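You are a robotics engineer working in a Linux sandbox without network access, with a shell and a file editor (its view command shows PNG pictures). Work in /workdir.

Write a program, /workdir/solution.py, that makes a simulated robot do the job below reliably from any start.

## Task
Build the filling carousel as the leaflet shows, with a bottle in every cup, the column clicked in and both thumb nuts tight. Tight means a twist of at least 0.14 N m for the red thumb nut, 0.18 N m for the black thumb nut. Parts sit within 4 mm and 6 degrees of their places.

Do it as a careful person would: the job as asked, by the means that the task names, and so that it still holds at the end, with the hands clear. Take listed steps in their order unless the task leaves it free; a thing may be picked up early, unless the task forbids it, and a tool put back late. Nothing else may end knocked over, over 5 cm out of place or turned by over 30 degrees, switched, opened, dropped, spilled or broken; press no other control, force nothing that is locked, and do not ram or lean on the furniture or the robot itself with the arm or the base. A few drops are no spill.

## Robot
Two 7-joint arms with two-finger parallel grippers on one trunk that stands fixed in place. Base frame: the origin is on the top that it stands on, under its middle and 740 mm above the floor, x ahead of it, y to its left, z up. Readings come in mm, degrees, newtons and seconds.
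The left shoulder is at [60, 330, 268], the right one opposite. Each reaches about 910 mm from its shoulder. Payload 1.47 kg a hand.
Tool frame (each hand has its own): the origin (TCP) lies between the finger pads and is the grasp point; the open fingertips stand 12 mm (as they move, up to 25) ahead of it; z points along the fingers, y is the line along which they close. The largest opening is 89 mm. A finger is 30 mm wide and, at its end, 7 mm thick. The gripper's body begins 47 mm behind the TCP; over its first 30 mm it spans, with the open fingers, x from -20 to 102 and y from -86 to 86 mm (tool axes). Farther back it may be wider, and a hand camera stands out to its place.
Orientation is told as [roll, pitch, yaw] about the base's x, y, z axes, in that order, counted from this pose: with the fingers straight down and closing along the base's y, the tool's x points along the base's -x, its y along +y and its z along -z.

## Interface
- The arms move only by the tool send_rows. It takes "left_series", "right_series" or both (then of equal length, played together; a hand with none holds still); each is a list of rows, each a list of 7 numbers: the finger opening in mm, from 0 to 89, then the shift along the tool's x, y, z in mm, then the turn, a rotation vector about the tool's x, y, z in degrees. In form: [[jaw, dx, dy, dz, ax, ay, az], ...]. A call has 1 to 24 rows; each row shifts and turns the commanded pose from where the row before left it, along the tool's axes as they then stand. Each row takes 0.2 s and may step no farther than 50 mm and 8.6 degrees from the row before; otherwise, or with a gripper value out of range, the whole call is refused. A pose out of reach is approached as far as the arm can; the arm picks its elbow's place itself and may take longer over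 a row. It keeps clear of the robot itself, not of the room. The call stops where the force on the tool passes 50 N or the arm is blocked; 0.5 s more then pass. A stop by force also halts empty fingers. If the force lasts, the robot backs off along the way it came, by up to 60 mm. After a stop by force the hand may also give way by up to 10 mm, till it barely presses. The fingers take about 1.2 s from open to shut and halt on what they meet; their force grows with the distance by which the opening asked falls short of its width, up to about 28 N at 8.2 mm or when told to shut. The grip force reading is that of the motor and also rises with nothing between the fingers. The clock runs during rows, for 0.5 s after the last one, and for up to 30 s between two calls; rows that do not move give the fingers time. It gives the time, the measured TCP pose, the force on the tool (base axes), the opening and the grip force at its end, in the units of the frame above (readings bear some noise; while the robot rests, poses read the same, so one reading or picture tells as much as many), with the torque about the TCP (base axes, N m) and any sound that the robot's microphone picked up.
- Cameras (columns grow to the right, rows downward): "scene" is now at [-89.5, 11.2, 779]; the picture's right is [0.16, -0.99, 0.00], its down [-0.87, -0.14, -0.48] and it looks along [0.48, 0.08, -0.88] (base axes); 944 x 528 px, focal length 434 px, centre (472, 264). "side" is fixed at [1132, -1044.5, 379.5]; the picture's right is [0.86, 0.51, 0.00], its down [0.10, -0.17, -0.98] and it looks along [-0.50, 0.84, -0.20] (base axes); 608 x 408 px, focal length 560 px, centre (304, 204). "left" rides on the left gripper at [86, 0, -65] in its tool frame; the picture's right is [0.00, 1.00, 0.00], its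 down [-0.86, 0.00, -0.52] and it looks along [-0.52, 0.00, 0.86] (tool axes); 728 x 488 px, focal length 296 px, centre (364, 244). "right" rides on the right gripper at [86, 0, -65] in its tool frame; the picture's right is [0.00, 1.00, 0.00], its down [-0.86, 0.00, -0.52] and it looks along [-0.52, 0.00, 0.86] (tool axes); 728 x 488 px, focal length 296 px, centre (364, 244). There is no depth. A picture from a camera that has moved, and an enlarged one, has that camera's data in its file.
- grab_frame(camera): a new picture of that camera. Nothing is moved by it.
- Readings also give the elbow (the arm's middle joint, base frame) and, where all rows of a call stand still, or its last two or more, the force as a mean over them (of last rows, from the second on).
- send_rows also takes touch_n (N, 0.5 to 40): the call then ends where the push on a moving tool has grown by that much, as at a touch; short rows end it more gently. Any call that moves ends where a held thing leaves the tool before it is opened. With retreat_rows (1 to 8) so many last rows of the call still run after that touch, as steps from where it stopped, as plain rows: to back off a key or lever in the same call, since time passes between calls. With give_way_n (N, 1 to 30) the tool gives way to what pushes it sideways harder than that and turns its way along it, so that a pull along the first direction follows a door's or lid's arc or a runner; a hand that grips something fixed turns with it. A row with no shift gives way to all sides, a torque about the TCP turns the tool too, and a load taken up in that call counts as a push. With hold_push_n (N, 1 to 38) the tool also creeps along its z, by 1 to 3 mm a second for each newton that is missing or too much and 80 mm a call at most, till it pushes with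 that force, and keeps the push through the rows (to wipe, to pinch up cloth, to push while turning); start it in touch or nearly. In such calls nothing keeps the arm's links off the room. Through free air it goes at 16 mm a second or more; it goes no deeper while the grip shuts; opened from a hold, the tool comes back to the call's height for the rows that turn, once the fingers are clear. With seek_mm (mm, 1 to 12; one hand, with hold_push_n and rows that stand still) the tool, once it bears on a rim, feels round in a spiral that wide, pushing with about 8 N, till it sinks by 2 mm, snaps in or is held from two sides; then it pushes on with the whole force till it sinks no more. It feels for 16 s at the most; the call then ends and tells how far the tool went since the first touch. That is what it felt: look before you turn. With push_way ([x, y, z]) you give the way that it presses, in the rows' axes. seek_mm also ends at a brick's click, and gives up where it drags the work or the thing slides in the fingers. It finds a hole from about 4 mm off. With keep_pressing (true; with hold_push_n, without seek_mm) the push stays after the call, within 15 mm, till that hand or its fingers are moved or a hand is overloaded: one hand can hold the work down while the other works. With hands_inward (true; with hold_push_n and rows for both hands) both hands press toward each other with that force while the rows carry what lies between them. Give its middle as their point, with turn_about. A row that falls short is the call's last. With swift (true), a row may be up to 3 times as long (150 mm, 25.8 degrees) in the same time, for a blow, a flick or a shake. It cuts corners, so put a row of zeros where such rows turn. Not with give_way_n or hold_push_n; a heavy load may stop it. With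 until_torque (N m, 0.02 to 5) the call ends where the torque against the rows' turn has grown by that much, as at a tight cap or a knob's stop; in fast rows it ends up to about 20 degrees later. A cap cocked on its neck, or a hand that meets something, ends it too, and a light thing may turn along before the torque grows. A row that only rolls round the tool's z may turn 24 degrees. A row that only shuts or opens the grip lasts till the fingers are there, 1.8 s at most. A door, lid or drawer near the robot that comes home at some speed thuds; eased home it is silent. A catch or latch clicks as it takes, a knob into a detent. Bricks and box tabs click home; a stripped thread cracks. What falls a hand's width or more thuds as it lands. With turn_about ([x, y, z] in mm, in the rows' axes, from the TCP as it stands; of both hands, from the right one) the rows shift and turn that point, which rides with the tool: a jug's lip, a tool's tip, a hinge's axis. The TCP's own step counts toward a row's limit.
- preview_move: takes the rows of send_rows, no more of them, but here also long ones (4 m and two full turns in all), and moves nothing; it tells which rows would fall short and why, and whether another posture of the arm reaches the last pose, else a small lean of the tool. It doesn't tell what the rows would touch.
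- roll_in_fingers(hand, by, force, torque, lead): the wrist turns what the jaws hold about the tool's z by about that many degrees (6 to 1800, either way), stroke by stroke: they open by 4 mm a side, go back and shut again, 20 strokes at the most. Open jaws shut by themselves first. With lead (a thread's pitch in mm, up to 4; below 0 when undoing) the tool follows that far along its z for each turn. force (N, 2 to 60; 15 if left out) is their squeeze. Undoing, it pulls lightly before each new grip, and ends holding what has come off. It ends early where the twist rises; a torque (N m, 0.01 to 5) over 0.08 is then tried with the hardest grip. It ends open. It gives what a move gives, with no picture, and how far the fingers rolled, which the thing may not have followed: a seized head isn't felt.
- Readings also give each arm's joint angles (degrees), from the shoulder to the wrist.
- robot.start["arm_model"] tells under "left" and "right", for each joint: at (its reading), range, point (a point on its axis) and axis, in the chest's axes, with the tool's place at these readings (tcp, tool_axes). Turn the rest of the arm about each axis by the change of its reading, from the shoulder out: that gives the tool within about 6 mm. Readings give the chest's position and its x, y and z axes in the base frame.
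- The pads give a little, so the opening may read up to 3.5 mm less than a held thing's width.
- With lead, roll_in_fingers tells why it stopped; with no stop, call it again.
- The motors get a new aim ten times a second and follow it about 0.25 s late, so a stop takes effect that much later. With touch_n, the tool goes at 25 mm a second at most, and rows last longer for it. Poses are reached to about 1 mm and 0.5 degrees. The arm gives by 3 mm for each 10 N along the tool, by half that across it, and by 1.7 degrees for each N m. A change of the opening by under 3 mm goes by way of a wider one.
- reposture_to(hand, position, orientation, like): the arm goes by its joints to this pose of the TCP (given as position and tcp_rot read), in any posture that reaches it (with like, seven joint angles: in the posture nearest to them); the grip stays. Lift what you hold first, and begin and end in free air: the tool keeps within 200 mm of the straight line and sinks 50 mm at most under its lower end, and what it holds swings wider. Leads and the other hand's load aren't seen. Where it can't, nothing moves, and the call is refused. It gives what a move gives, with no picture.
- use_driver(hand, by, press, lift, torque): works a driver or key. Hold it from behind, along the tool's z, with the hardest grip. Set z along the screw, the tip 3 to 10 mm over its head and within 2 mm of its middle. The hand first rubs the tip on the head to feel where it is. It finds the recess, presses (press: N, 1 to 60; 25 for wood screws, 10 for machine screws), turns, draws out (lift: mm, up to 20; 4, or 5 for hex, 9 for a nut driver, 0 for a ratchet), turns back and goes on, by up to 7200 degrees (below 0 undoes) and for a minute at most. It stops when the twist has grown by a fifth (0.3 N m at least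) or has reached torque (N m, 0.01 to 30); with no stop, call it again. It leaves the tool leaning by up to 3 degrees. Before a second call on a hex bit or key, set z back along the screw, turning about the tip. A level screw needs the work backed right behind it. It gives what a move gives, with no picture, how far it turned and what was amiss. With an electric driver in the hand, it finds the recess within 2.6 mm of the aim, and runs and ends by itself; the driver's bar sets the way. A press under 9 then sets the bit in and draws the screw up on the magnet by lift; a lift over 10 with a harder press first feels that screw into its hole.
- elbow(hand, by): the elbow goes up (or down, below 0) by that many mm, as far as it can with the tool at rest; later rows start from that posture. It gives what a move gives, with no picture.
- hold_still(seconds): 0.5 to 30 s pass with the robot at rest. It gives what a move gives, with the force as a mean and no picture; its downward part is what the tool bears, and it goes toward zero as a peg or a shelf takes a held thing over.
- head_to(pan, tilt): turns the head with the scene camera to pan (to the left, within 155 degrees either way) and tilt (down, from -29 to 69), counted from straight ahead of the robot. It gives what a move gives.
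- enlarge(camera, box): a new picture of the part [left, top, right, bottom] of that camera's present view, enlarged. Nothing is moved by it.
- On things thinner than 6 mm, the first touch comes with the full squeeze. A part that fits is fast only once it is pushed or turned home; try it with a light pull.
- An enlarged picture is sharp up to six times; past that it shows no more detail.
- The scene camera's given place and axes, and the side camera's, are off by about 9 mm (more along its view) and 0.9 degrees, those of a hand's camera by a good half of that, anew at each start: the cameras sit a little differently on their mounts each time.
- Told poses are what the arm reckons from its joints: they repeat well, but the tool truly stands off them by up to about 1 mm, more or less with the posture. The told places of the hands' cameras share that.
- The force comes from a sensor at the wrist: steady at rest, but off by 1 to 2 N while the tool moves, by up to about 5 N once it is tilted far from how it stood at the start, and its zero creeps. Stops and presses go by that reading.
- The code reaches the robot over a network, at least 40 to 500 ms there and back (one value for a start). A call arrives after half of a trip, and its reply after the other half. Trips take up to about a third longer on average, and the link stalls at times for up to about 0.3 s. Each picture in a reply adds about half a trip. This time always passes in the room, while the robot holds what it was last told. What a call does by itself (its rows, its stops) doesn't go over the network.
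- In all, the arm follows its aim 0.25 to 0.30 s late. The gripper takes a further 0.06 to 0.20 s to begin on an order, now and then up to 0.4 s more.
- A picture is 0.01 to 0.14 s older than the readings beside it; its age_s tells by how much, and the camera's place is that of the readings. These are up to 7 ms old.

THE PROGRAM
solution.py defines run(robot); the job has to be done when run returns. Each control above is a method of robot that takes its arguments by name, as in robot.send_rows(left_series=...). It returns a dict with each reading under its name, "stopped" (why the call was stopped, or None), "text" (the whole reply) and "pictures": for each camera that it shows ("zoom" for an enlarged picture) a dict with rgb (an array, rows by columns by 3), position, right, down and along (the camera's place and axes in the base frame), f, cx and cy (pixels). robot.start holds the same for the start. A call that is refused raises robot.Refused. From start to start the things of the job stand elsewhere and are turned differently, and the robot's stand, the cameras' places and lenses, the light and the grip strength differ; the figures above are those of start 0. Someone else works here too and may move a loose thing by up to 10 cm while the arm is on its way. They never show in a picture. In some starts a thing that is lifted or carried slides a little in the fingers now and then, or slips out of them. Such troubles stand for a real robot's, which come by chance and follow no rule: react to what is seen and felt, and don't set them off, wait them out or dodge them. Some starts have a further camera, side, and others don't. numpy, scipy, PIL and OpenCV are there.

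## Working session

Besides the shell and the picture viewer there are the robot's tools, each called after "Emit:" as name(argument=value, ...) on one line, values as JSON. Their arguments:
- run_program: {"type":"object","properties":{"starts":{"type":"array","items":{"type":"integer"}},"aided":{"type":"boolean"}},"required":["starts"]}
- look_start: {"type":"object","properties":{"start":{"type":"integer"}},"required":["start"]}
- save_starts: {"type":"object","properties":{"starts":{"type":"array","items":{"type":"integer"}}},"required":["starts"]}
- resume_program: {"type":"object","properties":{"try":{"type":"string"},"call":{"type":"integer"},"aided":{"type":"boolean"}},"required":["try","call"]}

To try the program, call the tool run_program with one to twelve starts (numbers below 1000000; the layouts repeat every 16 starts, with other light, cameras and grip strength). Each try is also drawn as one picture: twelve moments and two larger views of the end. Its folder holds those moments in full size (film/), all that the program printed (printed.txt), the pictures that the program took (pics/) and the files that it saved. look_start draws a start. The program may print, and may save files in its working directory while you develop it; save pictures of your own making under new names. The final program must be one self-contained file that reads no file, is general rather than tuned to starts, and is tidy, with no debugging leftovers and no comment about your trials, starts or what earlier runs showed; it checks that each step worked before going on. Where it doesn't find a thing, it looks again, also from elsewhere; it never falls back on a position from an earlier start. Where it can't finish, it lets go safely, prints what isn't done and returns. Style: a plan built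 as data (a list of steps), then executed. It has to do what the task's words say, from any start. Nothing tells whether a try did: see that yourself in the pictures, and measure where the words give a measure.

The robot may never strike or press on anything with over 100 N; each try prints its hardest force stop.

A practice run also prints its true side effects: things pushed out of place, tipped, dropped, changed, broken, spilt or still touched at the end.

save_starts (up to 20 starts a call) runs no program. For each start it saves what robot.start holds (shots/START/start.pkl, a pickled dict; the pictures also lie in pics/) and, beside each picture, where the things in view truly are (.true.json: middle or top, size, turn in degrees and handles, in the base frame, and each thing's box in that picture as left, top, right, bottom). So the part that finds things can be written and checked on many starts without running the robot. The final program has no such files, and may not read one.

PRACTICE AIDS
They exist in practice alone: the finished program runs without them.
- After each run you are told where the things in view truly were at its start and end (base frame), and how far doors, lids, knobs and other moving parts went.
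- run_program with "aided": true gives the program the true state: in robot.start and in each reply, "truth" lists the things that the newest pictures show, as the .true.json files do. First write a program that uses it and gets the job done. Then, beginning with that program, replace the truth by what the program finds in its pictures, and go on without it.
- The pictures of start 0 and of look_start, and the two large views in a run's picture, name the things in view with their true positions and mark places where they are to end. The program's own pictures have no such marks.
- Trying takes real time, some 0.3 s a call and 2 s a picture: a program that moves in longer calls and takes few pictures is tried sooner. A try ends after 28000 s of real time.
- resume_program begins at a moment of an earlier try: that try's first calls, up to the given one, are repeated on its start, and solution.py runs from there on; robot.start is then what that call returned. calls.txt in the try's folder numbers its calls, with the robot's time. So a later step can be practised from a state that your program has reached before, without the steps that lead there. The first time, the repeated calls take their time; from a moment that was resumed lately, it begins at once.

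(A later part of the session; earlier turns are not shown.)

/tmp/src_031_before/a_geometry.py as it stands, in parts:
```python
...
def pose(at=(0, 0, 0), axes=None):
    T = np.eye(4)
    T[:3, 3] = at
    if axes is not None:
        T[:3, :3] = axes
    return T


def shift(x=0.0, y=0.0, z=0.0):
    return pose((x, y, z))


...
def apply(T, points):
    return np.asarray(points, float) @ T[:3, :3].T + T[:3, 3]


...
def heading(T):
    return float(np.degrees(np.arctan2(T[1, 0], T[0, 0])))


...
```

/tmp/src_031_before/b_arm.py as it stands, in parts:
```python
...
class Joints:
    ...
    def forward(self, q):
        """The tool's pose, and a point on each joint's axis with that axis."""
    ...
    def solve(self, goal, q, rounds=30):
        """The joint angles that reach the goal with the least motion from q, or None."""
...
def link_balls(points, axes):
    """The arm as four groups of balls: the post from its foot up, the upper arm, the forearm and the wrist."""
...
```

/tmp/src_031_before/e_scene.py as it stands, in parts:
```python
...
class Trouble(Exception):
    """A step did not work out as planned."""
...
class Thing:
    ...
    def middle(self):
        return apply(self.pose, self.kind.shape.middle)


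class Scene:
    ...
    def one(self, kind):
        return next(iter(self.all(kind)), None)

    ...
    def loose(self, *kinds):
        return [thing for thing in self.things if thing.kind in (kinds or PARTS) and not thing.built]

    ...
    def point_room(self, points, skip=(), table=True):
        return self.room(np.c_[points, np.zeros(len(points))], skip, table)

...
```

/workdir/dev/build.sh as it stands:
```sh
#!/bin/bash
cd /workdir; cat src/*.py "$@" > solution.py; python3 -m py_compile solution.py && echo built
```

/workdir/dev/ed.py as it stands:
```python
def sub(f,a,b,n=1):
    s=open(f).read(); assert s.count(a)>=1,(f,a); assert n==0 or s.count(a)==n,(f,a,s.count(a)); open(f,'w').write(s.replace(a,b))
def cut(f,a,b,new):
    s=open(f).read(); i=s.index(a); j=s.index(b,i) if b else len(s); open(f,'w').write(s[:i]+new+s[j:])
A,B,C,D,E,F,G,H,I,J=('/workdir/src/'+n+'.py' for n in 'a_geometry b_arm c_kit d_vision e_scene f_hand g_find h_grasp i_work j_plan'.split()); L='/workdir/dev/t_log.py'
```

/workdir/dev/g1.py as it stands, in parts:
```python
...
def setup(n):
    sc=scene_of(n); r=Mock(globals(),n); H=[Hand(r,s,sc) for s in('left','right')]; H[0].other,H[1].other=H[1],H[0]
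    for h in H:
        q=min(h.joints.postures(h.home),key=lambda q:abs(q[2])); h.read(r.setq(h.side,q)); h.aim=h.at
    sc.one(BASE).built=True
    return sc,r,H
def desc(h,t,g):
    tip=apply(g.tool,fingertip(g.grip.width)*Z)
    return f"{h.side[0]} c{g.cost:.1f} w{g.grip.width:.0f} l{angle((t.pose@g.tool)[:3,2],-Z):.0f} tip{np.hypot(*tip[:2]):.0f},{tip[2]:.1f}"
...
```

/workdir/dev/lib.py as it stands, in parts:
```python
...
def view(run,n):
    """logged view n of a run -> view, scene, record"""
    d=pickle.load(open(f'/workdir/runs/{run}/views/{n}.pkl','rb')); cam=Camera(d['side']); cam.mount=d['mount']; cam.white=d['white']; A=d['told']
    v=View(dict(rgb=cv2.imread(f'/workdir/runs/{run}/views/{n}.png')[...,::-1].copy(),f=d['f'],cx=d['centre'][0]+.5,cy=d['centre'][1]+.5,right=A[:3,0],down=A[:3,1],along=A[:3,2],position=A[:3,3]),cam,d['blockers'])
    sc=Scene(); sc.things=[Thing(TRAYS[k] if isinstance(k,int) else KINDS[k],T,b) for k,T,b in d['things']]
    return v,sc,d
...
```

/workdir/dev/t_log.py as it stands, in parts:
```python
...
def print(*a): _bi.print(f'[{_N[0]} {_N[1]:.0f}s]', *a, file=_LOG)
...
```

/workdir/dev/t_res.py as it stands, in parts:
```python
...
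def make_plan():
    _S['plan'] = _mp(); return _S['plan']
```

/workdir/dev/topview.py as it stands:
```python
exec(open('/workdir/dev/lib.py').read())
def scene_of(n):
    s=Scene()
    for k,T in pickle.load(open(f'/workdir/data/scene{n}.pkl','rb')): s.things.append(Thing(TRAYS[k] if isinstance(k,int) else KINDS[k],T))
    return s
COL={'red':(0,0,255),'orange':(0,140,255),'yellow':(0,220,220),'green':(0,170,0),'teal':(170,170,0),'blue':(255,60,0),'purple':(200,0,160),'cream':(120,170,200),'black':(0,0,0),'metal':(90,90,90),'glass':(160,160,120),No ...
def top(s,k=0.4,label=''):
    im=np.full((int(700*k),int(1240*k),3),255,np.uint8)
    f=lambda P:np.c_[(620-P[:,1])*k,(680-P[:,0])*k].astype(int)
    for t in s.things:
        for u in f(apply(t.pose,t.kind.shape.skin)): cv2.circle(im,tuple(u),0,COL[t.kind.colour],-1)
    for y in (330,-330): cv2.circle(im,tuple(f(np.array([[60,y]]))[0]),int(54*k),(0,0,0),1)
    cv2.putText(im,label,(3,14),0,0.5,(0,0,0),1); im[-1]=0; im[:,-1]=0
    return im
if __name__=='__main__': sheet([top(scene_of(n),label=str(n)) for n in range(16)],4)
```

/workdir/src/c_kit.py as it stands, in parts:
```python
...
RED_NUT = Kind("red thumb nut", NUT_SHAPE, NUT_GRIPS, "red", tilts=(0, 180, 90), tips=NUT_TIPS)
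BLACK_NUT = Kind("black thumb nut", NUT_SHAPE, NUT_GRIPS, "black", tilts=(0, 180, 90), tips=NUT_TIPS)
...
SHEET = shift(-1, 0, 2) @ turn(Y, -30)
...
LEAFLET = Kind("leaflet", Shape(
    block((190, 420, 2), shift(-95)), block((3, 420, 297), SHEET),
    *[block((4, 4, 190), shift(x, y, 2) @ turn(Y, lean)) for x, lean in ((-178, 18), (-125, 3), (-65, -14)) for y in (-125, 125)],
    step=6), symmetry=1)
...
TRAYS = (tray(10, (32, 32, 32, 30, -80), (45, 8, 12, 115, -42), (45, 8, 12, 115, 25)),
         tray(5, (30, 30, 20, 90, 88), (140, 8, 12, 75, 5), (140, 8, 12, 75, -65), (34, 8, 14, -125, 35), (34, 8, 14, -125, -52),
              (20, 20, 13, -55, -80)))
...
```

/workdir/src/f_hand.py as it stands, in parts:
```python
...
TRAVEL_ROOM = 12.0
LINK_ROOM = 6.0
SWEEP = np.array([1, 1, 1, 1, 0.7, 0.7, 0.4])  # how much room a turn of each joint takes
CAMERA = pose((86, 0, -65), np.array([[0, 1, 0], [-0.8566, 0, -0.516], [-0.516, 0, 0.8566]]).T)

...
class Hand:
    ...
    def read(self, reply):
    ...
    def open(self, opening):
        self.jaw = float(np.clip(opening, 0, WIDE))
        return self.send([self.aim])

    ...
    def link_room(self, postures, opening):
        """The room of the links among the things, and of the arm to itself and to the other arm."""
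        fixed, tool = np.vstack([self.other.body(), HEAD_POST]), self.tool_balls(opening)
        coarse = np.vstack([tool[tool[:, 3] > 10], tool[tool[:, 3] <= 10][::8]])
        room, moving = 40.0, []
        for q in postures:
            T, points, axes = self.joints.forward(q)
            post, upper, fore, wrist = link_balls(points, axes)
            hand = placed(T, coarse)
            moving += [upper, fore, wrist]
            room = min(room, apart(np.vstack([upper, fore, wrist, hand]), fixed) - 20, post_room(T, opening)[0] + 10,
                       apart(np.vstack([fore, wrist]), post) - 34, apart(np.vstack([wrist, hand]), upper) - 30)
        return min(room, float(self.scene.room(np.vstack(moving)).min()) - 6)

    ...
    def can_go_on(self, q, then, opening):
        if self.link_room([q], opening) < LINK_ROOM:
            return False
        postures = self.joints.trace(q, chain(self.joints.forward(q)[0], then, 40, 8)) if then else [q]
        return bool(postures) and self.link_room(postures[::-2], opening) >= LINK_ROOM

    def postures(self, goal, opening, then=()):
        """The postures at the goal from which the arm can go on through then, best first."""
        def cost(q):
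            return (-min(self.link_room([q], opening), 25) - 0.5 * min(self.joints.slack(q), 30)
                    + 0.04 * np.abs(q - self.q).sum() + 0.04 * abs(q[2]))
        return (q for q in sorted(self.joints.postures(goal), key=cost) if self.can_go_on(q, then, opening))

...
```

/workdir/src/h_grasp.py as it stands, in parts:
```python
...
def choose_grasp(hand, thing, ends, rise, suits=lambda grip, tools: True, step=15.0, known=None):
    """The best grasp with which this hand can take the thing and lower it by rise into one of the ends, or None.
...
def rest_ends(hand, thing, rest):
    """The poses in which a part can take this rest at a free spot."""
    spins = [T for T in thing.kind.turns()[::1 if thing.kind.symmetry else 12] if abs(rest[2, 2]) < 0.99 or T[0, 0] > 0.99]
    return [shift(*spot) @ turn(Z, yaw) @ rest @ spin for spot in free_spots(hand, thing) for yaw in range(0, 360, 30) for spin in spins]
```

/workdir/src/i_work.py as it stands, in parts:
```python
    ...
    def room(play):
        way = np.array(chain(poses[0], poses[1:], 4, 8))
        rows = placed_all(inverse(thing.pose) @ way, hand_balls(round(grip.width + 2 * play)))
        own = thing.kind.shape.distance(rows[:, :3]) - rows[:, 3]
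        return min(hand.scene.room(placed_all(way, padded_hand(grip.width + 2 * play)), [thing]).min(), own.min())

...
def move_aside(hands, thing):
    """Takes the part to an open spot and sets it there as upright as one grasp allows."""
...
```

View /workdir/runs/032_start25/film.png

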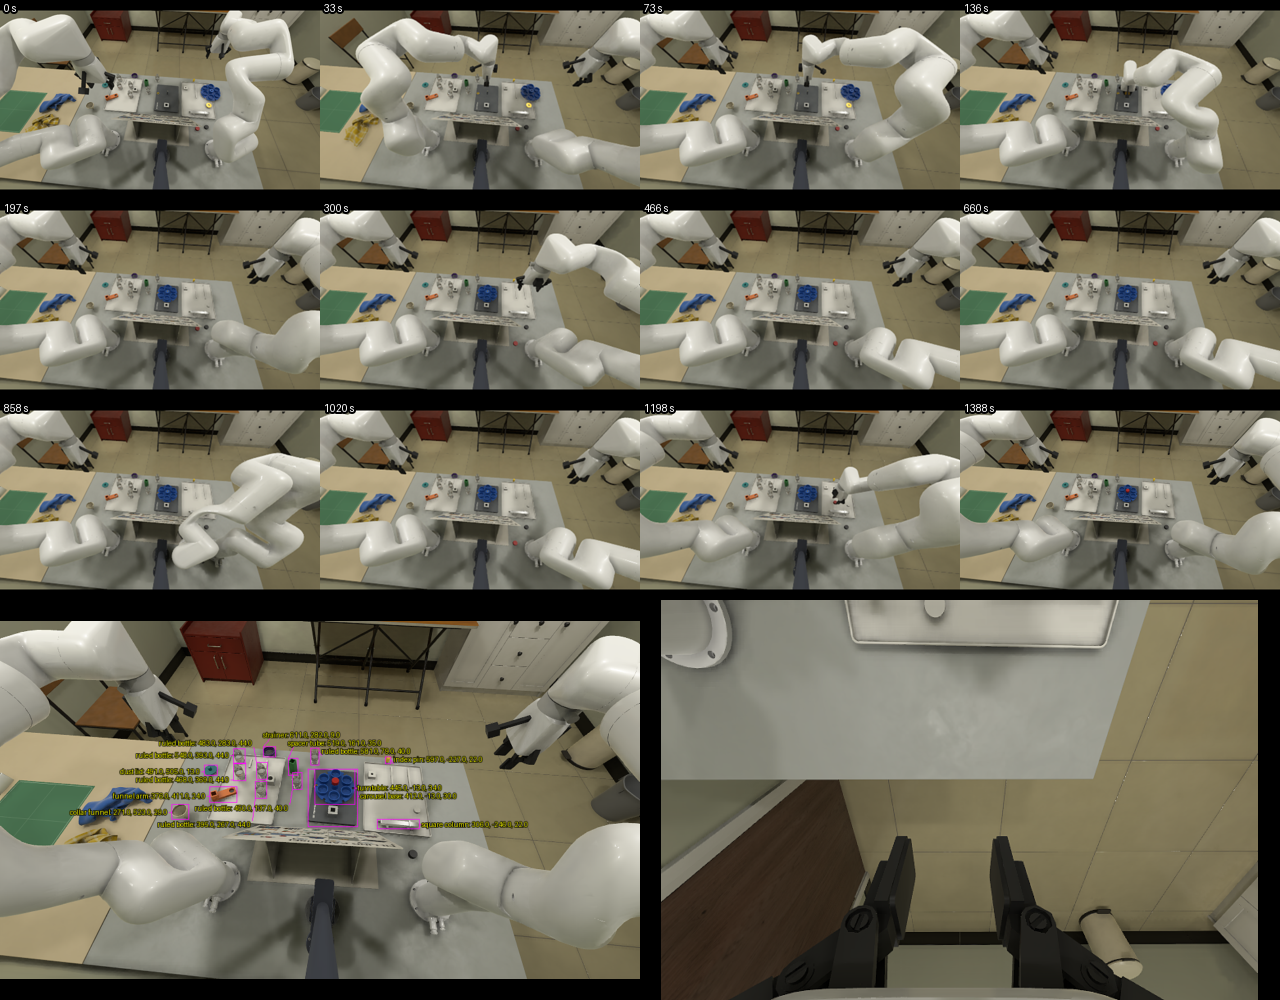

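```bash
cd /workdir; cat > /tmp/e.py <<'EOF'
exec(open('/workdir/dev/ed.py').read())
sub(F,'return bool(postures) and self.link_room(postures[::-2], opening) >= LINK_ROOM','return bool(postures) and self.link_room(postures, opening) >= LINK_ROOM')
sub(F,'moving += [upper, fore, wrist]','moving += [upper, fore, wrist, (*points[3], ELBOW_ROOM)]')
sub(F,'LINK_ROOM = 6.0\n','LINK_ROOM = 6.0\nELBOW_ROOM = 105.0  # the arm may swing its elbow a little by itself\n')
EOF
python /tmp/e.py; cat > /tmp/q.py <<'EOF'
import sys; sys.argv=['x']
exec(open('/workdir/dev/g7.py').read())
sc,r,H=setup(9); h=H[1]
import re
for n,p in [(63,None),(109,None),(158,(88.2,-197.7,39)),(207,(84.6,-198.3,38.1)),(255,(85.6,-194.4,39.3)),(360,(89.2,-199.5,32.6))]:
    v,s2,d=view('032_start25',n); h.scene=s2
    if p is None:
        l=[l for l in open('/workdir/runs/032_start25/log.txt') if l.startswith(f'[{n+2} ')][0]; p=[float(x) for x in re.findall(r'-?[\d.]+',l.split(' at ')[-1])]
    q=h.joints.solve(pose(p,d['at'][:3,:3]),d['q']); T,P,A=h.joints.forward(q); G=link_balls(P,A)
    print(n,p,[round(float(s2.room(g).min()),1) for g in G[1:]],s2.one(LEAFLET).pose[:3,3],heading(s2.one(LEAFLET).pose),apply(s2.one(LEAFLET).pose@SHEET,(0,-210,297)))
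EOF
python /tmp/q.py
```

```text
63 [82.7, -199.0, 40.7] [40.0, 13.5, 1.6] [259.02  37.85  -0.52] -0.10387951558631796 [ 111.5  -171.1   260.66]
109 [83.2, -195.7, 38.9] [40.0, 38.4, 1.8] [259.02  37.85  -0.52] -0.10387951558631796 [ 111.5  -171.1   260.66]
158 (88.2, -197.7, 39) [40.0, 40.0, 0.3] [259.02  37.85  -0.52] -0.10387951558631796 [ 111.5  -171.1   260.66]
207 (84.6, -198.3, 38.1) [40.0, 11.5, 0.4] [259.02  37.85  -0.52] -0.10387951558631796 [ 111.5  -171.1   260.66]
255 (85.6, -194.4, 39.3) [40.0, 38.0, 0.1] [259.02  37.85  -0.52] -0.10387951558631796 [ 111.5  -171.1   260.66]
360 (89.2, -199.5, 32.6) [40.0, 40.0, -4.2] [259.02  37.85  -0.52] -0.10387951558631796 [ 111.5  -171.1   260.66]
```

```bash
cd /workdir; cat > /tmp/cfg.py <<'EOF'

RES = {219: ('027_start17', 155), 235: ('030_start25', 206)}
def RES_DO(scene, hands, plan):
    move_aside(hands, scene.one(RED_NUT)); raise Trouble('done')
EOF
dev/build.sh dev/t_log.py /tmp/cfg.py dev/t_res.py
```

```text
built
```

Emit:
resume_program(try="030_start25", call=139)

```text
start 25: the program ran to its end; ended at 236 s after 2 calls; force stops 0; side effects: none; picture: runs/033_start25/film.png
truly, at the start (base frame, mm): carousel base middle [412.0, -13.0, 30.0], turned 179.0 degrees; thrust ring middle [370.0, -327.0, 16.0], turned 90.0 degrees; turntable middle [491.0, -356.0, 27.0], turned 173.0 degrees; index pin middle [590.0, -226.0, 22.0], turned -160.0 degrees; ruled bottle middle [468.0, 369.0, 44.0], turned 123.0 degrees; ruled bottle middle [395.0, 267.0, 44.0], turned 133.0 degrees; ruled bottle middle [450.0, 137.0, 40.0], turned 180.0 degrees; ruled bottle middle [581.0, 79.0, 40.0], turned 165.0 degrees; ruled bottle middle [548.0, 393.0, 44.0], turned -21.0 degrees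; ruled bottle middle [483.0, 283.0, 44.0], turned 115.0 degrees; spacer tube middle [519.0, 161.0, 35.0], turned -112.0 degrees; funnel arm middle [376.0, 411.0, 24.0], turned 123.0 degrees; collar funnel middle [271.0, 523.0, 29.0], turned 134.0 degrees; strainer middle [611.0, 282.0, 9.0], turned -153.0 degrees; dust lid middle [491.0, 505.0, 13.0], turned -135.0 degrees; square column middle [300.0, -247.0, 22.0], turned 62.0 degrees
truly, at the end (base frame, mm): carousel base middle [412.0, -13.0, 30.0], turned 179.0 degrees; turntable middle [445.0, -13.0, 34.0], turned 179.0 degrees; index pin middle [590.0, -226.0, 22.0], turned -160.0 degrees; ruled bottle middle [468.0, 369.0, 44.0], turned 123.0 degrees; ruled bottle middle [395.0, 267.0, 44.0], turned 133.0 degrees; ruled bottle middle [450.0, 137.0, 40.0], turned 180.0 degrees; ruled bottle middle [581.0, 79.0, 40.0], turned 165.0 degrees; ruled bottle middle [548.0, 393.0, 44.0], turned -21.0 degrees; ruled bottle middle [483.0, 283.0, 44.0], turned 115.0 degrees; spacer tube middle [519.0, 161.0, 35.0], turned -112.0 degrees; funnel arm middle [376.0, 411.0, 24.0], turned 123.0 degrees; collar funnel middle [271.0, 523.0, 29.0], turned 134.0 degrees; strainer middle [611.0, 282.0, 9.0], turned -153.0 degrees; dust lid middle [491.0, 505.0, 13.0], turned -135.0 degrees; square column middle [300.0, -246.0, 22.0], turned -62.0 degrees; red thumb nut middle [89.0, -211.0, 8.0], turned -33.0 degrees
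CRASH  line 2521, in RES_DO
    move_aside(hands, scene.one(RED_NUT)); raise Trouble('done')
    ~~~~~~~~~~^^^^^^^^^^^^^^^^^^^^^^^^^^^
  File "solution.py", line 2290, in move_aside
    for rest in thing.kind.landings():
                ^^^^^^^^^^
AttributeError: 'NoneType' object has no attribute 'kind'

calls 2 sim 0 cpu 1 real 2 MB 109
```

```bash
cd /workdir; cut -c1-230 runs/033_start25/log.txt | grep -v SHORT | head -50
```

```text
[2 0s] Traceback (most recent call last):
  File "solution.py", line 2512, in run
    try: _run(_Robot(robot))
         ~~~~^^^^^^^^^^^^^^^
  File "solution.py", line 2413, in run
    survey(scene, hands)
    ~~~~~~^^^^^^^^^^^^^^
  File "solution.py", line 2543, in survey
    if RES_DO: RES_DO(scene, hands, _S['plan'])
               ~~~~~~^^^^^^^^^^^^^^^^^^^^^^^^^^
  File "solution.py", line 2521, in RES_DO
    move_aside(hands, scene.one(RED_NUT)); raise Trouble('done')
    ~~~~~~~~~~^^^^^^^^^^^^^^^^^^^^^^^^^^^
  File "solution.py", line 2290, in move_aside
    for rest in thing.kind.landings():
                ^^^^^^^^^^
AttributeError: 'NoneType' object has no attribute 'kind'

[2 0s] END [2, 0.0]
```

```bash
cd /workdir; cat > /tmp/cfg.py <<'EOF'

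RES = {219: ('027_start17', 155), 235: ('030_start25', 206)}
def RES_DO(scene, hands, plan):
    scene.things.append(Thing(RED_NUT, shift(89, -209, 0)))
    move_aside(hands, scene.one(RED_NUT)); raise Trouble('done')
EOF
dev/build.sh dev/t_log.py /tmp/cfg.py dev/t_res.py
```

```text
built
```

Emit:
resume_program(try="030_start25", call=139)

```text
start 25: the program ran to its end; ended at 338 s after 37 calls; force stops 0; side effects: none; picture: runs/034_start25/film.png
truly, at the start (base frame, mm): carousel base middle [412.0, -13.0, 30.0], turned 179.0 degrees; thrust ring middle [370.0, -327.0, 16.0], turned 90.0 degrees; turntable middle [491.0, -356.0, 27.0], turned 173.0 degrees; index pin middle [590.0, -226.0, 22.0], turned -160.0 degrees; ruled bottle middle [468.0, 369.0, 44.0], turned 123.0 degrees; ruled bottle middle [395.0, 267.0, 44.0], turned 133.0 degrees; ruled bottle middle [450.0, 137.0, 40.0], turned 180.0 degrees; ruled bottle middle [581.0, 79.0, 40.0], turned 165.0 degrees; ruled bottle middle [548.0, 393.0, 44.0], turned -21.0 degrees; ruled bottle middle [483.0, 283.0, 44.0], turned 115.0 degrees; spacer tube middle [519.0, 161.0, 35.0], turned -112.0 degrees; funnel arm middle [376.0, 411.0, 24.0], turned 123.0 degrees; collar funnel middle [271.0, 523.0, 29.0], turned 134.0 degrees; strainer middle [611.0, 282.0, 9.0], turned -153.0 degrees; dust lid middle [491.0, 505.0, 13.0], turned -135.0 degrees; square column middle [300.0, -247.0, 22.0], turned 62.0 degrees
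truly, at the end (base frame, mm): carousel base middle [412.0, -13.0, 30.0], turned 179.0 degrees; turntable middle [445.0, -13.0, 34.0], turned 179.0 degrees; index pin middle [590.0, -226.0, 22.0], turned -160.0 degrees; ruled bottle middle [468.0, 369.0, 44.0], turned 123.0 degrees; ruled bottle middle [395.0, 267.0, 44.0], turned 133.0 degrees; ruled bottle middle [450.0, 137.0, 40.0], turned 180.0 degrees; ruled bottle middle [581.0, 79.0, 40.0], turned 165.0 degrees; ruled bottle middle [548.0, 393.0, 44.0], turned -21.0 degrees; ruled bottle middle [483.0, 283.0, 44.0], turned 115.0 degrees; spacer tube middle [519.0, 161.0, 35.0], turned -112.0 degrees; funnel arm middle [376.0, 411.0, 24.0], turned 123.0 degrees; collar funnel middle [271.0, 523.0, 29.0], turned 134.0 degrees; strainer middle [611.0, 282.0, 9.0], turned -153.0 degrees; dust lid middle [491.0, 505.0, 13.0], turned -135.0 degrees; square column middle [300.0, -246.0, 22.0], turned -60.0 degrees; red thumb nut middle [389.0, -229.0, 12.0], turned -51.0 degrees
calls 37 sim 338 cpu 56 real 163 MB 159
```

```bash
cd /workdir; cut -c1-230 runs/034_start25/log.txt | grep -v SHORT | head -50
```

```text
[4 256s]    winding 4 2cpu
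[5 256s]    winding 4 1cpu
[6 256s]    winding 4 1cpu
[7 256s]    winding 4 3cpu
[8 256s]    winding 4 1cpu
[8 256s] == red thumb nut [  89. -209.    8.] t0 right cost 13.7 w27.3 slant 35 tip [ 3.3 -2.3 11.5] 52cpu
[9 292s]    winding 5 0cpu
[11 296s]   SWERVE right [119. -84.  -3. 162. -38.  83. 141.] [113. -84.  -1. 162. -34.  79. 136.]
[12 298s]   SWERVE right [121. -52.   8. 173. -19.  66. 170.] [117. -53.  13. 173. -16.  65. 168.]
[15 304s]   SWERVE right [138. -23. -26. 170. -28.  67.  -9.] [134. -22. -21. 170. -26.  66. -10.]
[16 304s]      track [-0.5 -0.4 -0.   0.   0.  -0.1] 0.75 1.00
[19 306s]      track [ 0.2 -0.1 -0.   0.   0.  -0.2] 0.74 1.00
[21 309s]      send r touch=7 |  | F [-0.4  0.1  0.6] w 34.3 at [  80.4 -203.6   31.6]
[23 312s]      send r touch=12 |  | F [-0.3  0.1  0.4] w 28.1 at [  76.7 -200.5   38.7]
[24 313s]    winding 5 1cpu
[26 319s]   SWERVE right [124. -43.   2. 171. -28.  74.  99.] [120. -44.   6. 172. -25.  73.  96.]
[27 321s]   SWERVE right [121. -52.   8. 173. -19.  66. 170.] [117. -53.  13. 173. -16.  65. 167.]
[28 322s]   SWERVE right [119. -84.  -3. 162. -38.  83. 141.] [113. -84.  -1. 162. -33.  79. 136.]
[31 328s]      hold red thumb nut [ 0.1 -0.   0.1  0.1 -0.4 -0. ] w 27.6  g [ 0.6 -0.   0.8] 0.80 0.71
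[33 332s]      send r touch=3 | row 1 (right hand): TOUCH | F [-0.7  0.3  1.1] w 27.6 at [ 382.5 -219.9   35.6]
[36 335s]      track [ 0.2  0.8  0.4 -0.2  0.1  0.1] 0.80 1.00
[36 335s] put down [ 388. -228.   12.] 0
[36 335s] Giving up: done
[37 338s] Not done: red thumb nut, index pin, bottle, bottle, bottle, bottle, bottle, bottle, column, spacer tube, funnel arm, black thumb nut, funnel, strainer, lid
[37 338s] END [37, 337.6]
```

```bash
cd /workdir; export OMP_NUM_THREADS=1; python - <<'EOF'
import sys; sys.argv=['x']; __name__='x'
exec(open('/workdir/dev/g1.py').read())
for n in range(16):
    sc=scene_of(n); print(n,'leaf',sc.one(LEAFLET).pose[:2,3].round(),'red',sc.one(RED_NUT).middle.round(),'black',sc.one(BLACK_NUT).middle.round(),[(t.kind.name,t.middle[:2].round().tolist()) for t in sc.loose() if t.middle[0]<250 and t.kind not in(RED_NUT,BLACK_NUT)],'tray',sc.one(TRAYS[1]).middle[:2].round())
EOF
(time python dev/g1.py 0 1 2 3 4 5 6 7 > /tmp/a.txt 2>&1) 2>&1 | grep real & python dev/g1.py 8 9 10 11 12 13 14 15 > /tmp/b.txt 2>&1; wait; cat /tmp/a.txt /tmp/b.txt | sed 's/to \[array[^t]*//g' | cut -c1-420
```

```text
0 leaf [258.  39.] red [ 130. -207.    8.] black [ 533. -111.    8.] [('bottle', [199.0, 503.0]), ('bottle', [216.0, 324.0])] tray [ 425. -247.]
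1 leaf [265. -61.] red [ 198. -334.    8.] black [ 542. -175.    8.] [('bottle', [135.0, 228.0])] tray [ 439. -370.]
2 leaf [260.  52.] red [ 326. -429.    8.] black [ 404. -186.   12.] [('bottle', [205.0, 482.0]), ('bottle', [218.0, 306.0])] tray [ 434. -248.]
3 leaf [257.  15.] red [ 429. -159.   12.] black [294. -74.   8.] [('bottle', [196.0, 276.0]), ('bottle', [177.0, 334.0])] tray [ 424. -250.]
4 leaf [258.  36.] red [ 506. -435.    8.] black [ 248. -271.    8.] [('bottle', [212.0, 362.0]), ('bottle', [207.0, 430.0])] tray [ 444. -258.]
5 leaf [255.  35.] red [ 369. -218.   12.] black [ 152. -225.    8.] [('bottle', [184.0, 450.0])] tray [ 436. -267.]
6 leaf [261.  38.] red [ 214. -315.    8.] black [ 338. -454.    8.] [('bottle', [195.0, 466.0]), ('bottle', [197.0, 346.0])] tray [ 425. -247.]
7 leaf [261.  37.] red [ 158. -264.    8.] black [ 220. -230.    8.] [('strainer', [236.0, 314.0]), ('bottle', [190.0, 403.0])] tray [ 426. -247.]
8 leaf [259. -12.] red [ 403. -210.   12.] black [ 550. -112.    8.] [('funnel arm', [216.0, 344.0]), ('bottle', [161.0, 246.0])] tray [ 440. -294.]
9 leaf [260.  36.] red [ 186. -231.    8.] black [ 202. -292.    8.] [] tray [ 425. -246.]
10 leaf [266. -61.] red [ 205. -353.    9.] black [ 297. -151.    8.] [] tray [ 444. -364.]
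11 leaf [254.  30.] red [ 386. -379.    8.] black [ 313. -427.    8.] [('bottle', [246.0, 285.0])] tray [ 442. -207.]
12 leaf [265. -57.] red [ 397. -255.   12.] black [ 566. -119.    8.] [('bottle', [218.0, 202.0]), ('bottle', [230.0, 299.0])] tray [ 437. -345.]
13 leaf [261.   6.] red [ 448. -171.   12.] black [ 386. -162.   12.] [('strainer', [170.0, 426.0]), ('index pin', [228.0, -259.0]), ('bottle', [211.0, 277.0])] tray [ 434. -231.]
14 leaf [259. -10.] red [ 233. -296.    8.] black [ 482. -263.   12.] [('bottle', [229.0, 267.0])] tray [ 425. -295.]
15 leaf [258.  37.] red [ 415. -442.    8.] black [ 395. -260.   12.] [('spacer tube', [111.0, -215.0]), ('bottle', [209.0, 510.0])] tray [ 426. -247.]
real	8m13.289s
0 red thumb nut aside [ 130. -207.    8.] r c13.5 w27 l50 tip8,14.5 t0 41s | bottle l c6.4 w19 l30 tip4,70.0
1 red thumb nut aside [ 198. -334.    8.] r c7.6 w27 l20 tip8,8.5 t0 43s
2 bottle l c6.4 w19 l30 tip4,70.0 | funnel aside [440. 189.  21.] l c18.7 w51 l23 tip4,37.0 t0 10s
3 bottle l c6.3 w19 l30 tip4,70.0
4 bottle l c6.2 w19 l30 tip4,70.0
5 black thumb nut aside [ 152. -225.    8.] r c9.2 w27 l30 tip8,10.0 t0 27s
6 red thumb nut aside [ 214. -315.    8.] r c5.9 w27 l10 tip4,5.5 t0 64s
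7 red thumb nut aside [ 158. -264.    8.] r c7.2 w27 l20 tip8,8.5 t0 21s | bottle l c6.2 w19 l30 tip4,70.0
8 bottle l c6.8 w19 l30 tip4,70.0
9 red thumb nut aside [ 186. -231.    8.] r c7.0 w27 l20 tip8,8.5 t0 51s | black thumb nut aside [ 202. -292.    8.] r c6.0 w27 l15 tip4,7.0 t0 50s
10 red thumb nut aside [ 205. -353.    9.] r c6.0 w27 l15 tip4,7.0 t0 50s
11 
12 
13 strainer l c8.3 w52 l30 tip4,11.5
14 
15 spacer tube aside [ 111. -215.   35.] r c15.3 w32 l35 tip0,47.5 t0 29s
```

```bash
cd /workdir; cat > dev/g9.py <<'EOF'
# random shoves of nuts toward the robot: g9.py seed n
import sys; _a=sys.argv; sys.argv=['x']; __name__='x'
exec(open('/workdir/dev/g1.py').read())
rng=np.random.default_rng(int(_a[1])); C=[(0,RED_NUT),(1,RED_NUT),(4,BLACK_NUT),(5,BLACK_NUT),(6,RED_NUT),(7,RED_NUT),(7,BLACK_NUT),(9,RED_NUT),(9,BLACK_NUT),(10,RED_NUT),(14,RED_NUT)]
cases=eval(_a[3]) if len(_a)>3 else None
for k in range(int(_a[2])):
    n,kind=cases[k][:2] if cases else C[(k+5*int(_a[1]))%len(C)]; sc,r,H=setup(n); t=sc.one(kind); p0=t.middle[:2]
    for st in make_plan():
        if st.kind is kind: break
        u=max(sc.loose(st.kind),key=lambda t:t.middle[0]); u.pose=sc.one(st.onto).pose@st.seat; u.built=True
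    while True:
        a=np.radians(rng.uniform(150,215)); p=np.array(cases[k][2]) if cases else p0+rng.uniform(65,100)*np.array([np.cos(a),np.sin(a)])
        if cases or np.hypot(p[0]-60,p[1]+330)>61 and sc.point_room(np.array([[*p,2.]]),[t],False)[0]>18: break
    t.pose=shift(*p,0); t0=time.time(); g=None
    for h in sorted(H,key=lambda h:-h.sign*t.middle[1]):
        g=choose_grasp(h,t,rest_ends(h,t,np.eye(4)),10,step=5)
        if g: break
    print(n,kind.name[:3],p.round(),'d',round(np.hypot(p[0]-60,p[1]+330)),g and (desc(h,t,g),g.grip.low,g.grip.play,round(heading(pose(axes=(t.pose@g.tool)[:3,[2,0,1]]*-1)))),round(time.time()-t0),'s',flush=True)
EOF
export OMP_NUM_THREADS=1; timeout 570 python dev/g9.py 0 20 > /tmp/a.txt 2>&1 & timeout 570 python dev/g9.py 1 20 > /tmp/b.txt 2>&1; wait; cat /tmp/a.txt /tmp/b.txt
```

```text
0 red [  57. -222.] d 108 ('r c9.1 w27 l30 tip8,10.0', 6, 3.5, 135) 28 s
1 red [ 140. -304.] d 84 None 14 s
4 bla [ 159. -308.] d 101 ('r c8.3 w27 l25 tip4,10.0', 0, 3.5, 35) 14 s
5 bla [  62. -240.] d 90 ('r c22.1 w27 l35 tip0,10.0', 6, 3.5, 135) 24 s
6 red [ 154. -340.] d 95 ('r c9.5 w27 l30 tip8,10.0', 6, 3.5, -10) 15 s
7 red [  80. -250.] d 83 None 23 s
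7 bla [ 159. -198.] d 165 ('r c14.7 w27 l50 tip8,14.5', 0, 3.5, -45) 38 s
9 red [ 101. -252.] d 88 None 26 s
9 bla [ 125. -306.] d 69 ('r c19.9 w27 l35 tip0,11.5', 6, 30, 25) 6 s
10 red [ 123. -410.] d 102 ('r c10.8 w27 l35 tip8,11.5', 6, 3.5, -30) 72 s
14 red [ 148. -318.] d 88 ('r c11.1 w27 l30 tip4,10.0', 6, 30, 15) 13 s
0 red [  54. -227.] d 103 ('r c9.6 w27 l30 tip4,10.0', 0, 3.5, 130) 22 s
1 red [ 114. -301.] d 62 None 6 s
4 bla [ 173. -276.] d 125 ('r c7.0 w27 l20 tip12,8.5', 0, 3.5, 30) 19 s
5 bla [  55. -228.] d 102 ('r c12.2 w27 l40 tip4,11.5', 0, 3.5, 145) 41 s
6 red [ 148. -354.] d 91 ('r c10.0 w27 l30 tip4,10.0', 0, 3.5, -10) 14 s
7 red [  63. -257.] d 73 None 18 s
7 bla [ 136. -208.] d 144 ('r c13.4 w27 l45 tip8,11.5', 0, 3.5, -25) 36 s
9 red [ 100. -192.] d 144 ('r c11.0 w27 l35 tip8,11.5', 6, 3.5, 155) 67 s
9 bla [ 134. -319.] d 75 ('r c15.0 w27 l35 tip0,11.5', 6, 30, 10) 11 s
7 red [  67. -230.] d 101 ('r c15.3 w27 l35 tip0,11.5', 6, 3.5, 140) 47 s
7 bla [ 141. -217.] d 139 ('r c10.7 w27 l35 tip4,11.5', 0, 3.5, -25) 32 s
9 red [ 113. -263.] d 85 ('r c19.2 w27 l30 tip4,8.5', 6, 3.5, 20) 12 s
9 bla [ 136. -299.] d 83 ('r c11.9 w27 l35 tip8,11.5', 6, 30, 25) 15 s
10 red [ 126. -380.] d 83 ('r c11.2 w27 l35 tip8,11.5', 6, 30, -35) 11 s
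14 red [ 141. -282.] d 94 ('r c14.9 w27 l30 tip0,8.5', 0, 3.5, -5) 15 s
0 red [  50. -193.] d 137 ('r c8.6 w27 l25 tip4,10.0', 0, 3.5, 105) 71 s
1 red [ 125. -305.] d 69 None 7 s
4 bla [ 177. -249.] d 142 ('r c6.3 w27 l15 tip4,7.0', 6, 3.5, 10) 27 s
5 bla [  81. -249.] d 83 None 20 s
6 red [ 138. -363.] d 85 ('r c10.4 w27 l35 tip8,11.5', 6, 30, -20) 12 s
7 red [  84. -271.] d 64 None 6 s
7 bla [ 127. -197.] d 149 ('r c16.5 w27 l40 tip4,11.5', 0, 3.5, 155) 54 s
9 red [ 117. -235.] d 110 ('r c13.7 w27 l50 tip8,14.5', 0, 3.5, -5) 34 s
9 bla [ 128. -254.] d 102 ('r c9.7 w27 l25 tip0,8.5', 0, 3.5, 10) 15 s
10 red [ 138. -353.] d 81 ('r c12.2 w27 l35 tip4,11.5', 6, 30, -20) 12 s
14 red [ 140. -315.] d 81 ('r c13.1 w27 l35 tip4,11.5', 6, 30, 10) 13 s
0 red [  56. -218.] d 112 ('r c9.1 w27 l30 tip8,10.0', 6, 3.5, 110) 35 s
1 red [ 123. -368.] d 74 ('r c14.5 w27 l35 tip0,11.5', 6, 30, -30) 8 s
4 bla [ 157. -276.] d 111 ('r c8.1 w27 l25 tip8,10.0', 6, 3.5, 25) 19 s
```

```bash
cd /workdir; dev/build.sh dev/t_log.py; rm -rf /tmp/src_035; cp -r src /tmp/src_035
```

```text
built
```

Emit:
run_program(starts=[19,22,24,26])

```text
start 19: the program ran to its end; ended at 1042 s after 501 calls; force stops 0; side effects: none; picture: runs/035_start19/film.png
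truly, at the start (base frame, mm): carousel base middle [415.0, 38.0, 30.0], turned 90.0 degrees; thrust ring middle [370.0, -327.0, 16.0], turned 90.0 degrees; turntable middle [510.0, -357.0, 27.0], turned -86.0 degrees; index pin middle [393.0, -401.0, 22.0], turned -11.0 degrees; ruled bottle middle [350.0, 542.0, 40.0], turned 43.0 degrees; ruled bottle middle [346.0, 374.0, 44.0], turned -20.0 degrees; ruled bottle middle [177.0, 335.0, 40.0], turned -92.0 degrees; ruled bottle middle [332.0, 251.0, 44.0], turned 133.0 degrees; ruled bottle middle [196.0, 277.0, 40.0], turned 175.0 degrees; ruled bottle middle [568.0, 117.0, 40.0], turned -122.0 degrees; spacer tube middle [585.0, -45.0, 35.0], turned -139.0 degrees; funnel arm middle [549.0, 448.0, 26.0], turned 149.0 degrees; collar funnel middle [455.0, 243.0, 35.0], turned 90.0 degrees; strainer middle [532.0, 317.0, 13.0], turned -13.0 degrees; dust lid middle [439.0, 504.0, 13.0], turned -75.0 degrees; square column middle [300.0, -247.0, 22.0], turned 70.0 degrees
truly, at the end (base frame, mm): carousel base middle [415.0, 38.0, 30.0], turned 90.0 degrees; thrust ring middle [416.0, 6.0, 17.0], turned 89.0 degrees; turntable middle [415.0, 6.0, 34.0], turned -90.0 degrees; index pin middle [488.0, 6.0, 26.0], turned 19.0 degrees; ruled bottle middle [371.0, 32.0, 63.0], turned 19.0 degrees; ruled bottle middle [370.0, -20.0, 63.0], turned 0.0 degrees; ruled bottle middle [461.0, 32.0, 63.0], turned -89.0 degrees; ruled bottle middle [415.0, -46.0, 63.0], turned 127.0 degrees; ruled bottle middle [461.0, -21.0, 63.0], turned -179.0 degrees; ruled bottle middle [415.0, 57.0, 63.0], turned -119.0 degrees; spacer tube middle [415.0, 121.0, 85.0], turned -180.0 degrees; funnel arm middle [415.0, 90.0, 135.0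], turned 90.0 degrees; collar funnel middle [416.0, 58.0, 135.0], turned 92.0 degrees; strainer middle [416.0, 57.0, 167.0], turned -7.0 degrees; dust lid middle [415.0, 58.0, 183.0], turned -70.0 degrees; square column middle [415.0, 121.0, 87.0], turned 0.0 degrees
calls 501 sim 1042 cpu 101 real 1430 MB 652

start 22: the program ran to its end; ended at 1118 s after 512 calls; force stops 0; side effects: none; picture: runs/035_start22/film.png
truly, at the start (base frame, mm): carousel base middle [478.0, 54.0, 30.0], turned 179.0 degrees; thrust ring middle [370.0, -327.0, 16.0], turned 90.0 degrees; turntable middle [531.0, -290.0, 27.0], turned -149.0 degrees; index pin middle [483.0, -105.0, 22.0], turned 163.0 degrees; ruled bottle middle [332.0, 382.0, 44.0], turned -103.0 degrees; ruled bottle middle [326.0, 308.0, 44.0], turned -101.0 degrees; ruled bottle middle [552.0, 383.0, 44.0], turned 109.0 degrees; ruled bottle middle [196.0, 466.0, 40.0], turned -48.0 degrees; ruled bottle middle [460.0, 309.0, 44.0], turned -72.0 degrees; ruled bottle middle [197.0, 345.0, 40.0], turned -93.0 degrees; spacer tube middle [453.0, -63.0, 35.0], turned -2.0 degrees; funnel arm middle [519.0, 244.0, 23.0], turned 82.0 degrees; collar funnel middle [599.0, 244.0, 29.0], turned 24.0 degrees; strainer middle [343.0, 534.0, 9.0], turned 34.0 degrees; dust lid middle [443.0, 408.0, 17.0], turned 109.0 degrees; square column middle [300.0, -247.0, 22.0], turned -77.0 degrees
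truly, at the end (base frame, mm): carousel base middle [478.0, 54.0, 30.0], turned 179.0 degrees; thrust ring middle [510.0, 54.0, 17.0], turned 87.0 degrees; turntable middle [510.0, 53.0, 34.0], turned -121.0 degrees; index pin middle [511.0, 127.0, 26.0], turned -92.0 degrees; ruled bottle middle [535.0, 7.0, 63.0], turned -111.0 degrees; ruled bottle middle [563.0, 52.0, 63.0], turned -113.0 degrees; ruled bottle middle [458.0, 54.0, 63.0], turned 114.0 degrees; ruled bottle middle [485.0, 98.0, 63.0], turned -19.0 degrees; ruled bottle middle [483.0, 8.0, 63.0], turned -53.0 degrees; ruled bottle middle [537.0, 97.0, 63.0], turned -122.0 degrees; spacer tube middle [395.0, 55.0, 85.0], turned 0.0 degrees; funnel arm middle [426.0, 55.0, 135.0], turned 179.0 degrees; collar funnel middle [458.0, 55.0, 135.0], turned 62.0 degrees; strainer middle [458.0, 55.0, 167.0], turned 35.0 degrees; dust lid middle [458.0, 56.0, 183.0], turned 114.0 degrees; square column middle [395.0, 55.0, 87.0], turned 90.0 degrees
calls 512 sim 1118 cpu 165 real 1506 MB 679

start 24: the program ran to its end; ended at 937 s after 489 calls; force stops 0; side effects: none; picture: runs/035_start24/film.png
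truly, at the start (base frame, mm): carousel base middle [393.0, 0.0, 30.0], turned 99.0 degrees; thrust ring middle [396.0, -380.0, 16.0], turned 97.0 degrees; turntable middle [512.0, -337.0, 27.0], turned -78.0 degrees; index pin middle [441.0, -187.0, 26.0], turned -171.0 degrees; ruled bottle middle [564.0, 106.0, 40.0], turned 123.0 degrees; ruled bottle middle [466.0, 244.0, 44.0], turned 106.0 degrees; ruled bottle middle [305.0, 209.0, 44.0], turned 154.0 degrees; ruled bottle middle [430.0, 505.0, 40.0], turned 43.0 degrees; ruled bottle middle [162.0, 247.0, 40.0], turned 82.0 degrees; ruled bottle middle [616.0, 255.0, 40.0], turned -83.0 degrees; spacer tube middle [557.0, 43.0, 35.0], turned -131.0 degrees; funnel arm middle [216.0, 345.0, 15.0], turned 45.0 degrees; collar funnel middle [376.0, 213.0, 33.0], turned -101.0 degrees; strainer middle [533.0, 355.0, 13.0], turned 100.0 degrees; dust lid middle [266.0, 453.0, 13.0], turned 155.0 degrees; square column middle [317.0, -308.0, 22.0], turned -41.0 degrees
truly, at the end (base frame, mm): carousel base middle [393.0, 0.0, 30.0], turned 99.0 degrees; thrust ring middle [398.0, -31.0, 17.0], turned 102.0 degrees; turntable middle [398.0, -32.0, 34.0], turned -81.0 degrees; index pin middle [470.0, -20.0, 26.0], turned 149.0 degrees; ruled bottle middle [350.0, -14.0, 63.0], turned 103.0 degrees; ruled bottle middle [358.0, -65.0, 63.0], turned 120.0 degrees; ruled bottle middle [446.0, -50.0, 63.0], turned 132.0 degrees; ruled bottle middle [407.0, -83.0, 63.0], turned 45.0 degrees; ruled bottle middle [438.0, 1.0, 63.0], turned 90.0 degrees; ruled bottle middle [390.0, 19.0, 63.0], turned -72.0 degrees; spacer tube middle [380.0, 82.0, 85.0], turned -172.0 degrees; funnel arm middle [385.0, 51.0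, 135.0], turned 99.0 degrees; collar funnel middle [390.0, 20.0, 135.0], turned -110.0 degrees; strainer middle [390.0, 20.0, 167.0], turned 106.0 degrees; dust lid middle [390.0, 20.0, 183.0], turned 155.0 degrees; square column middle [380.0, 82.0, 87.0], turned 9.0 degrees
calls 489 sim 937 cpu 92 real 1309 MB 679

start 26: the program ran to its end; ended at 1294 s after 540 calls; force stops 0; side effects: none; picture: runs/035_start26/film.png
truly, at the start (base frame, mm): carousel base middle [451.0, -63.0, 30.0], turned -88.0 degrees; thrust ring middle [383.0, -439.0, 16.0], turned 85.0 degrees; turntable middle [531.0, -499.0, 26.0], turned 26.0 degrees; index pin middle [594.0, -152.0, 22.0], turned -140.0 degrees; ruled bottle middle [409.0, 132.0, 44.0], turned 43.0 degrees; ruled bottle middle [285.0, 308.0, 44.0], turned 70.0 degrees; ruled bottle middle [364.0, 387.0, 40.0], turned -26.0 degrees; ruled bottle middle [474.0, 189.0, 44.0], turned -74.0 degrees; ruled bottle middle [333.0, 136.0, 44.0], turned -106.0 degrees; ruled bottle middle [449.0, 415.0, 40.0], turned 122.0 degrees; spacer tube middle [303.0, -56.0, 35.0], turned -101.0 degrees; funnel arm middle [585.0, 219.0, 27.0], turned 136.0 degrees; collar funnel middle [357.0, 288.0, 33.0], turned 112.0 degrees; strainer middle [542.0, 311.0, 13.0], turned 35.0 degrees; dust lid middle [455.0, 305.0, 17.0], turned 90.0 degrees; square column middle [320.0, -353.0, 22.0], turned 71.0 degrees
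truly, at the end (base frame, mm): carousel base middle [450.0, -63.0, 30.0], turned -88.0 degrees; thrust ring middle [450.0, -31.0, 17.0], turned 81.0 degrees; turntable middle [450.0, -31.0, 34.0], turned 33.0 degrees; index pin middle [377.0, -34.0, 26.0], turned 149.0 degrees; ruled bottle middle [494.0, -3.0, 63.0], turned 65.0 degrees; ruled bottle middle [406.0, -59.0, 63.0], turned 70.0 degrees; ruled bottle middle [447.0, 21.0, 63.0], turned -30.0 degrees; ruled bottle middle [452.0, -82.0, 63.0], turned -62.0 degrees; ruled bottle middle [403.0, -8.0, 63.0], turned -121.0 degrees; ruled bottle middle [496.0, -55.0, 63.0], turned 96.0 degrees; spacer tube middle [454.0, -146.0, 85.0], turned -88.0 degrees; funnel arm middle [453.0, -115.0, 135.0], turned -88.0 degrees; collar funnel middle [452.0, -83.0, 135.0], turned 119.0 degrees; strainer middle [453.0, -84.0, 167.0], turned 41.0 degrees; dust lid middle [453.0, -84.0, 183.0], turned 89.0 degrees; square column middle [453.0, -146.0, 87.0], turned 2.0 degrees
calls 540 sim 1294 cpu 134 real 1643 MB 676
```

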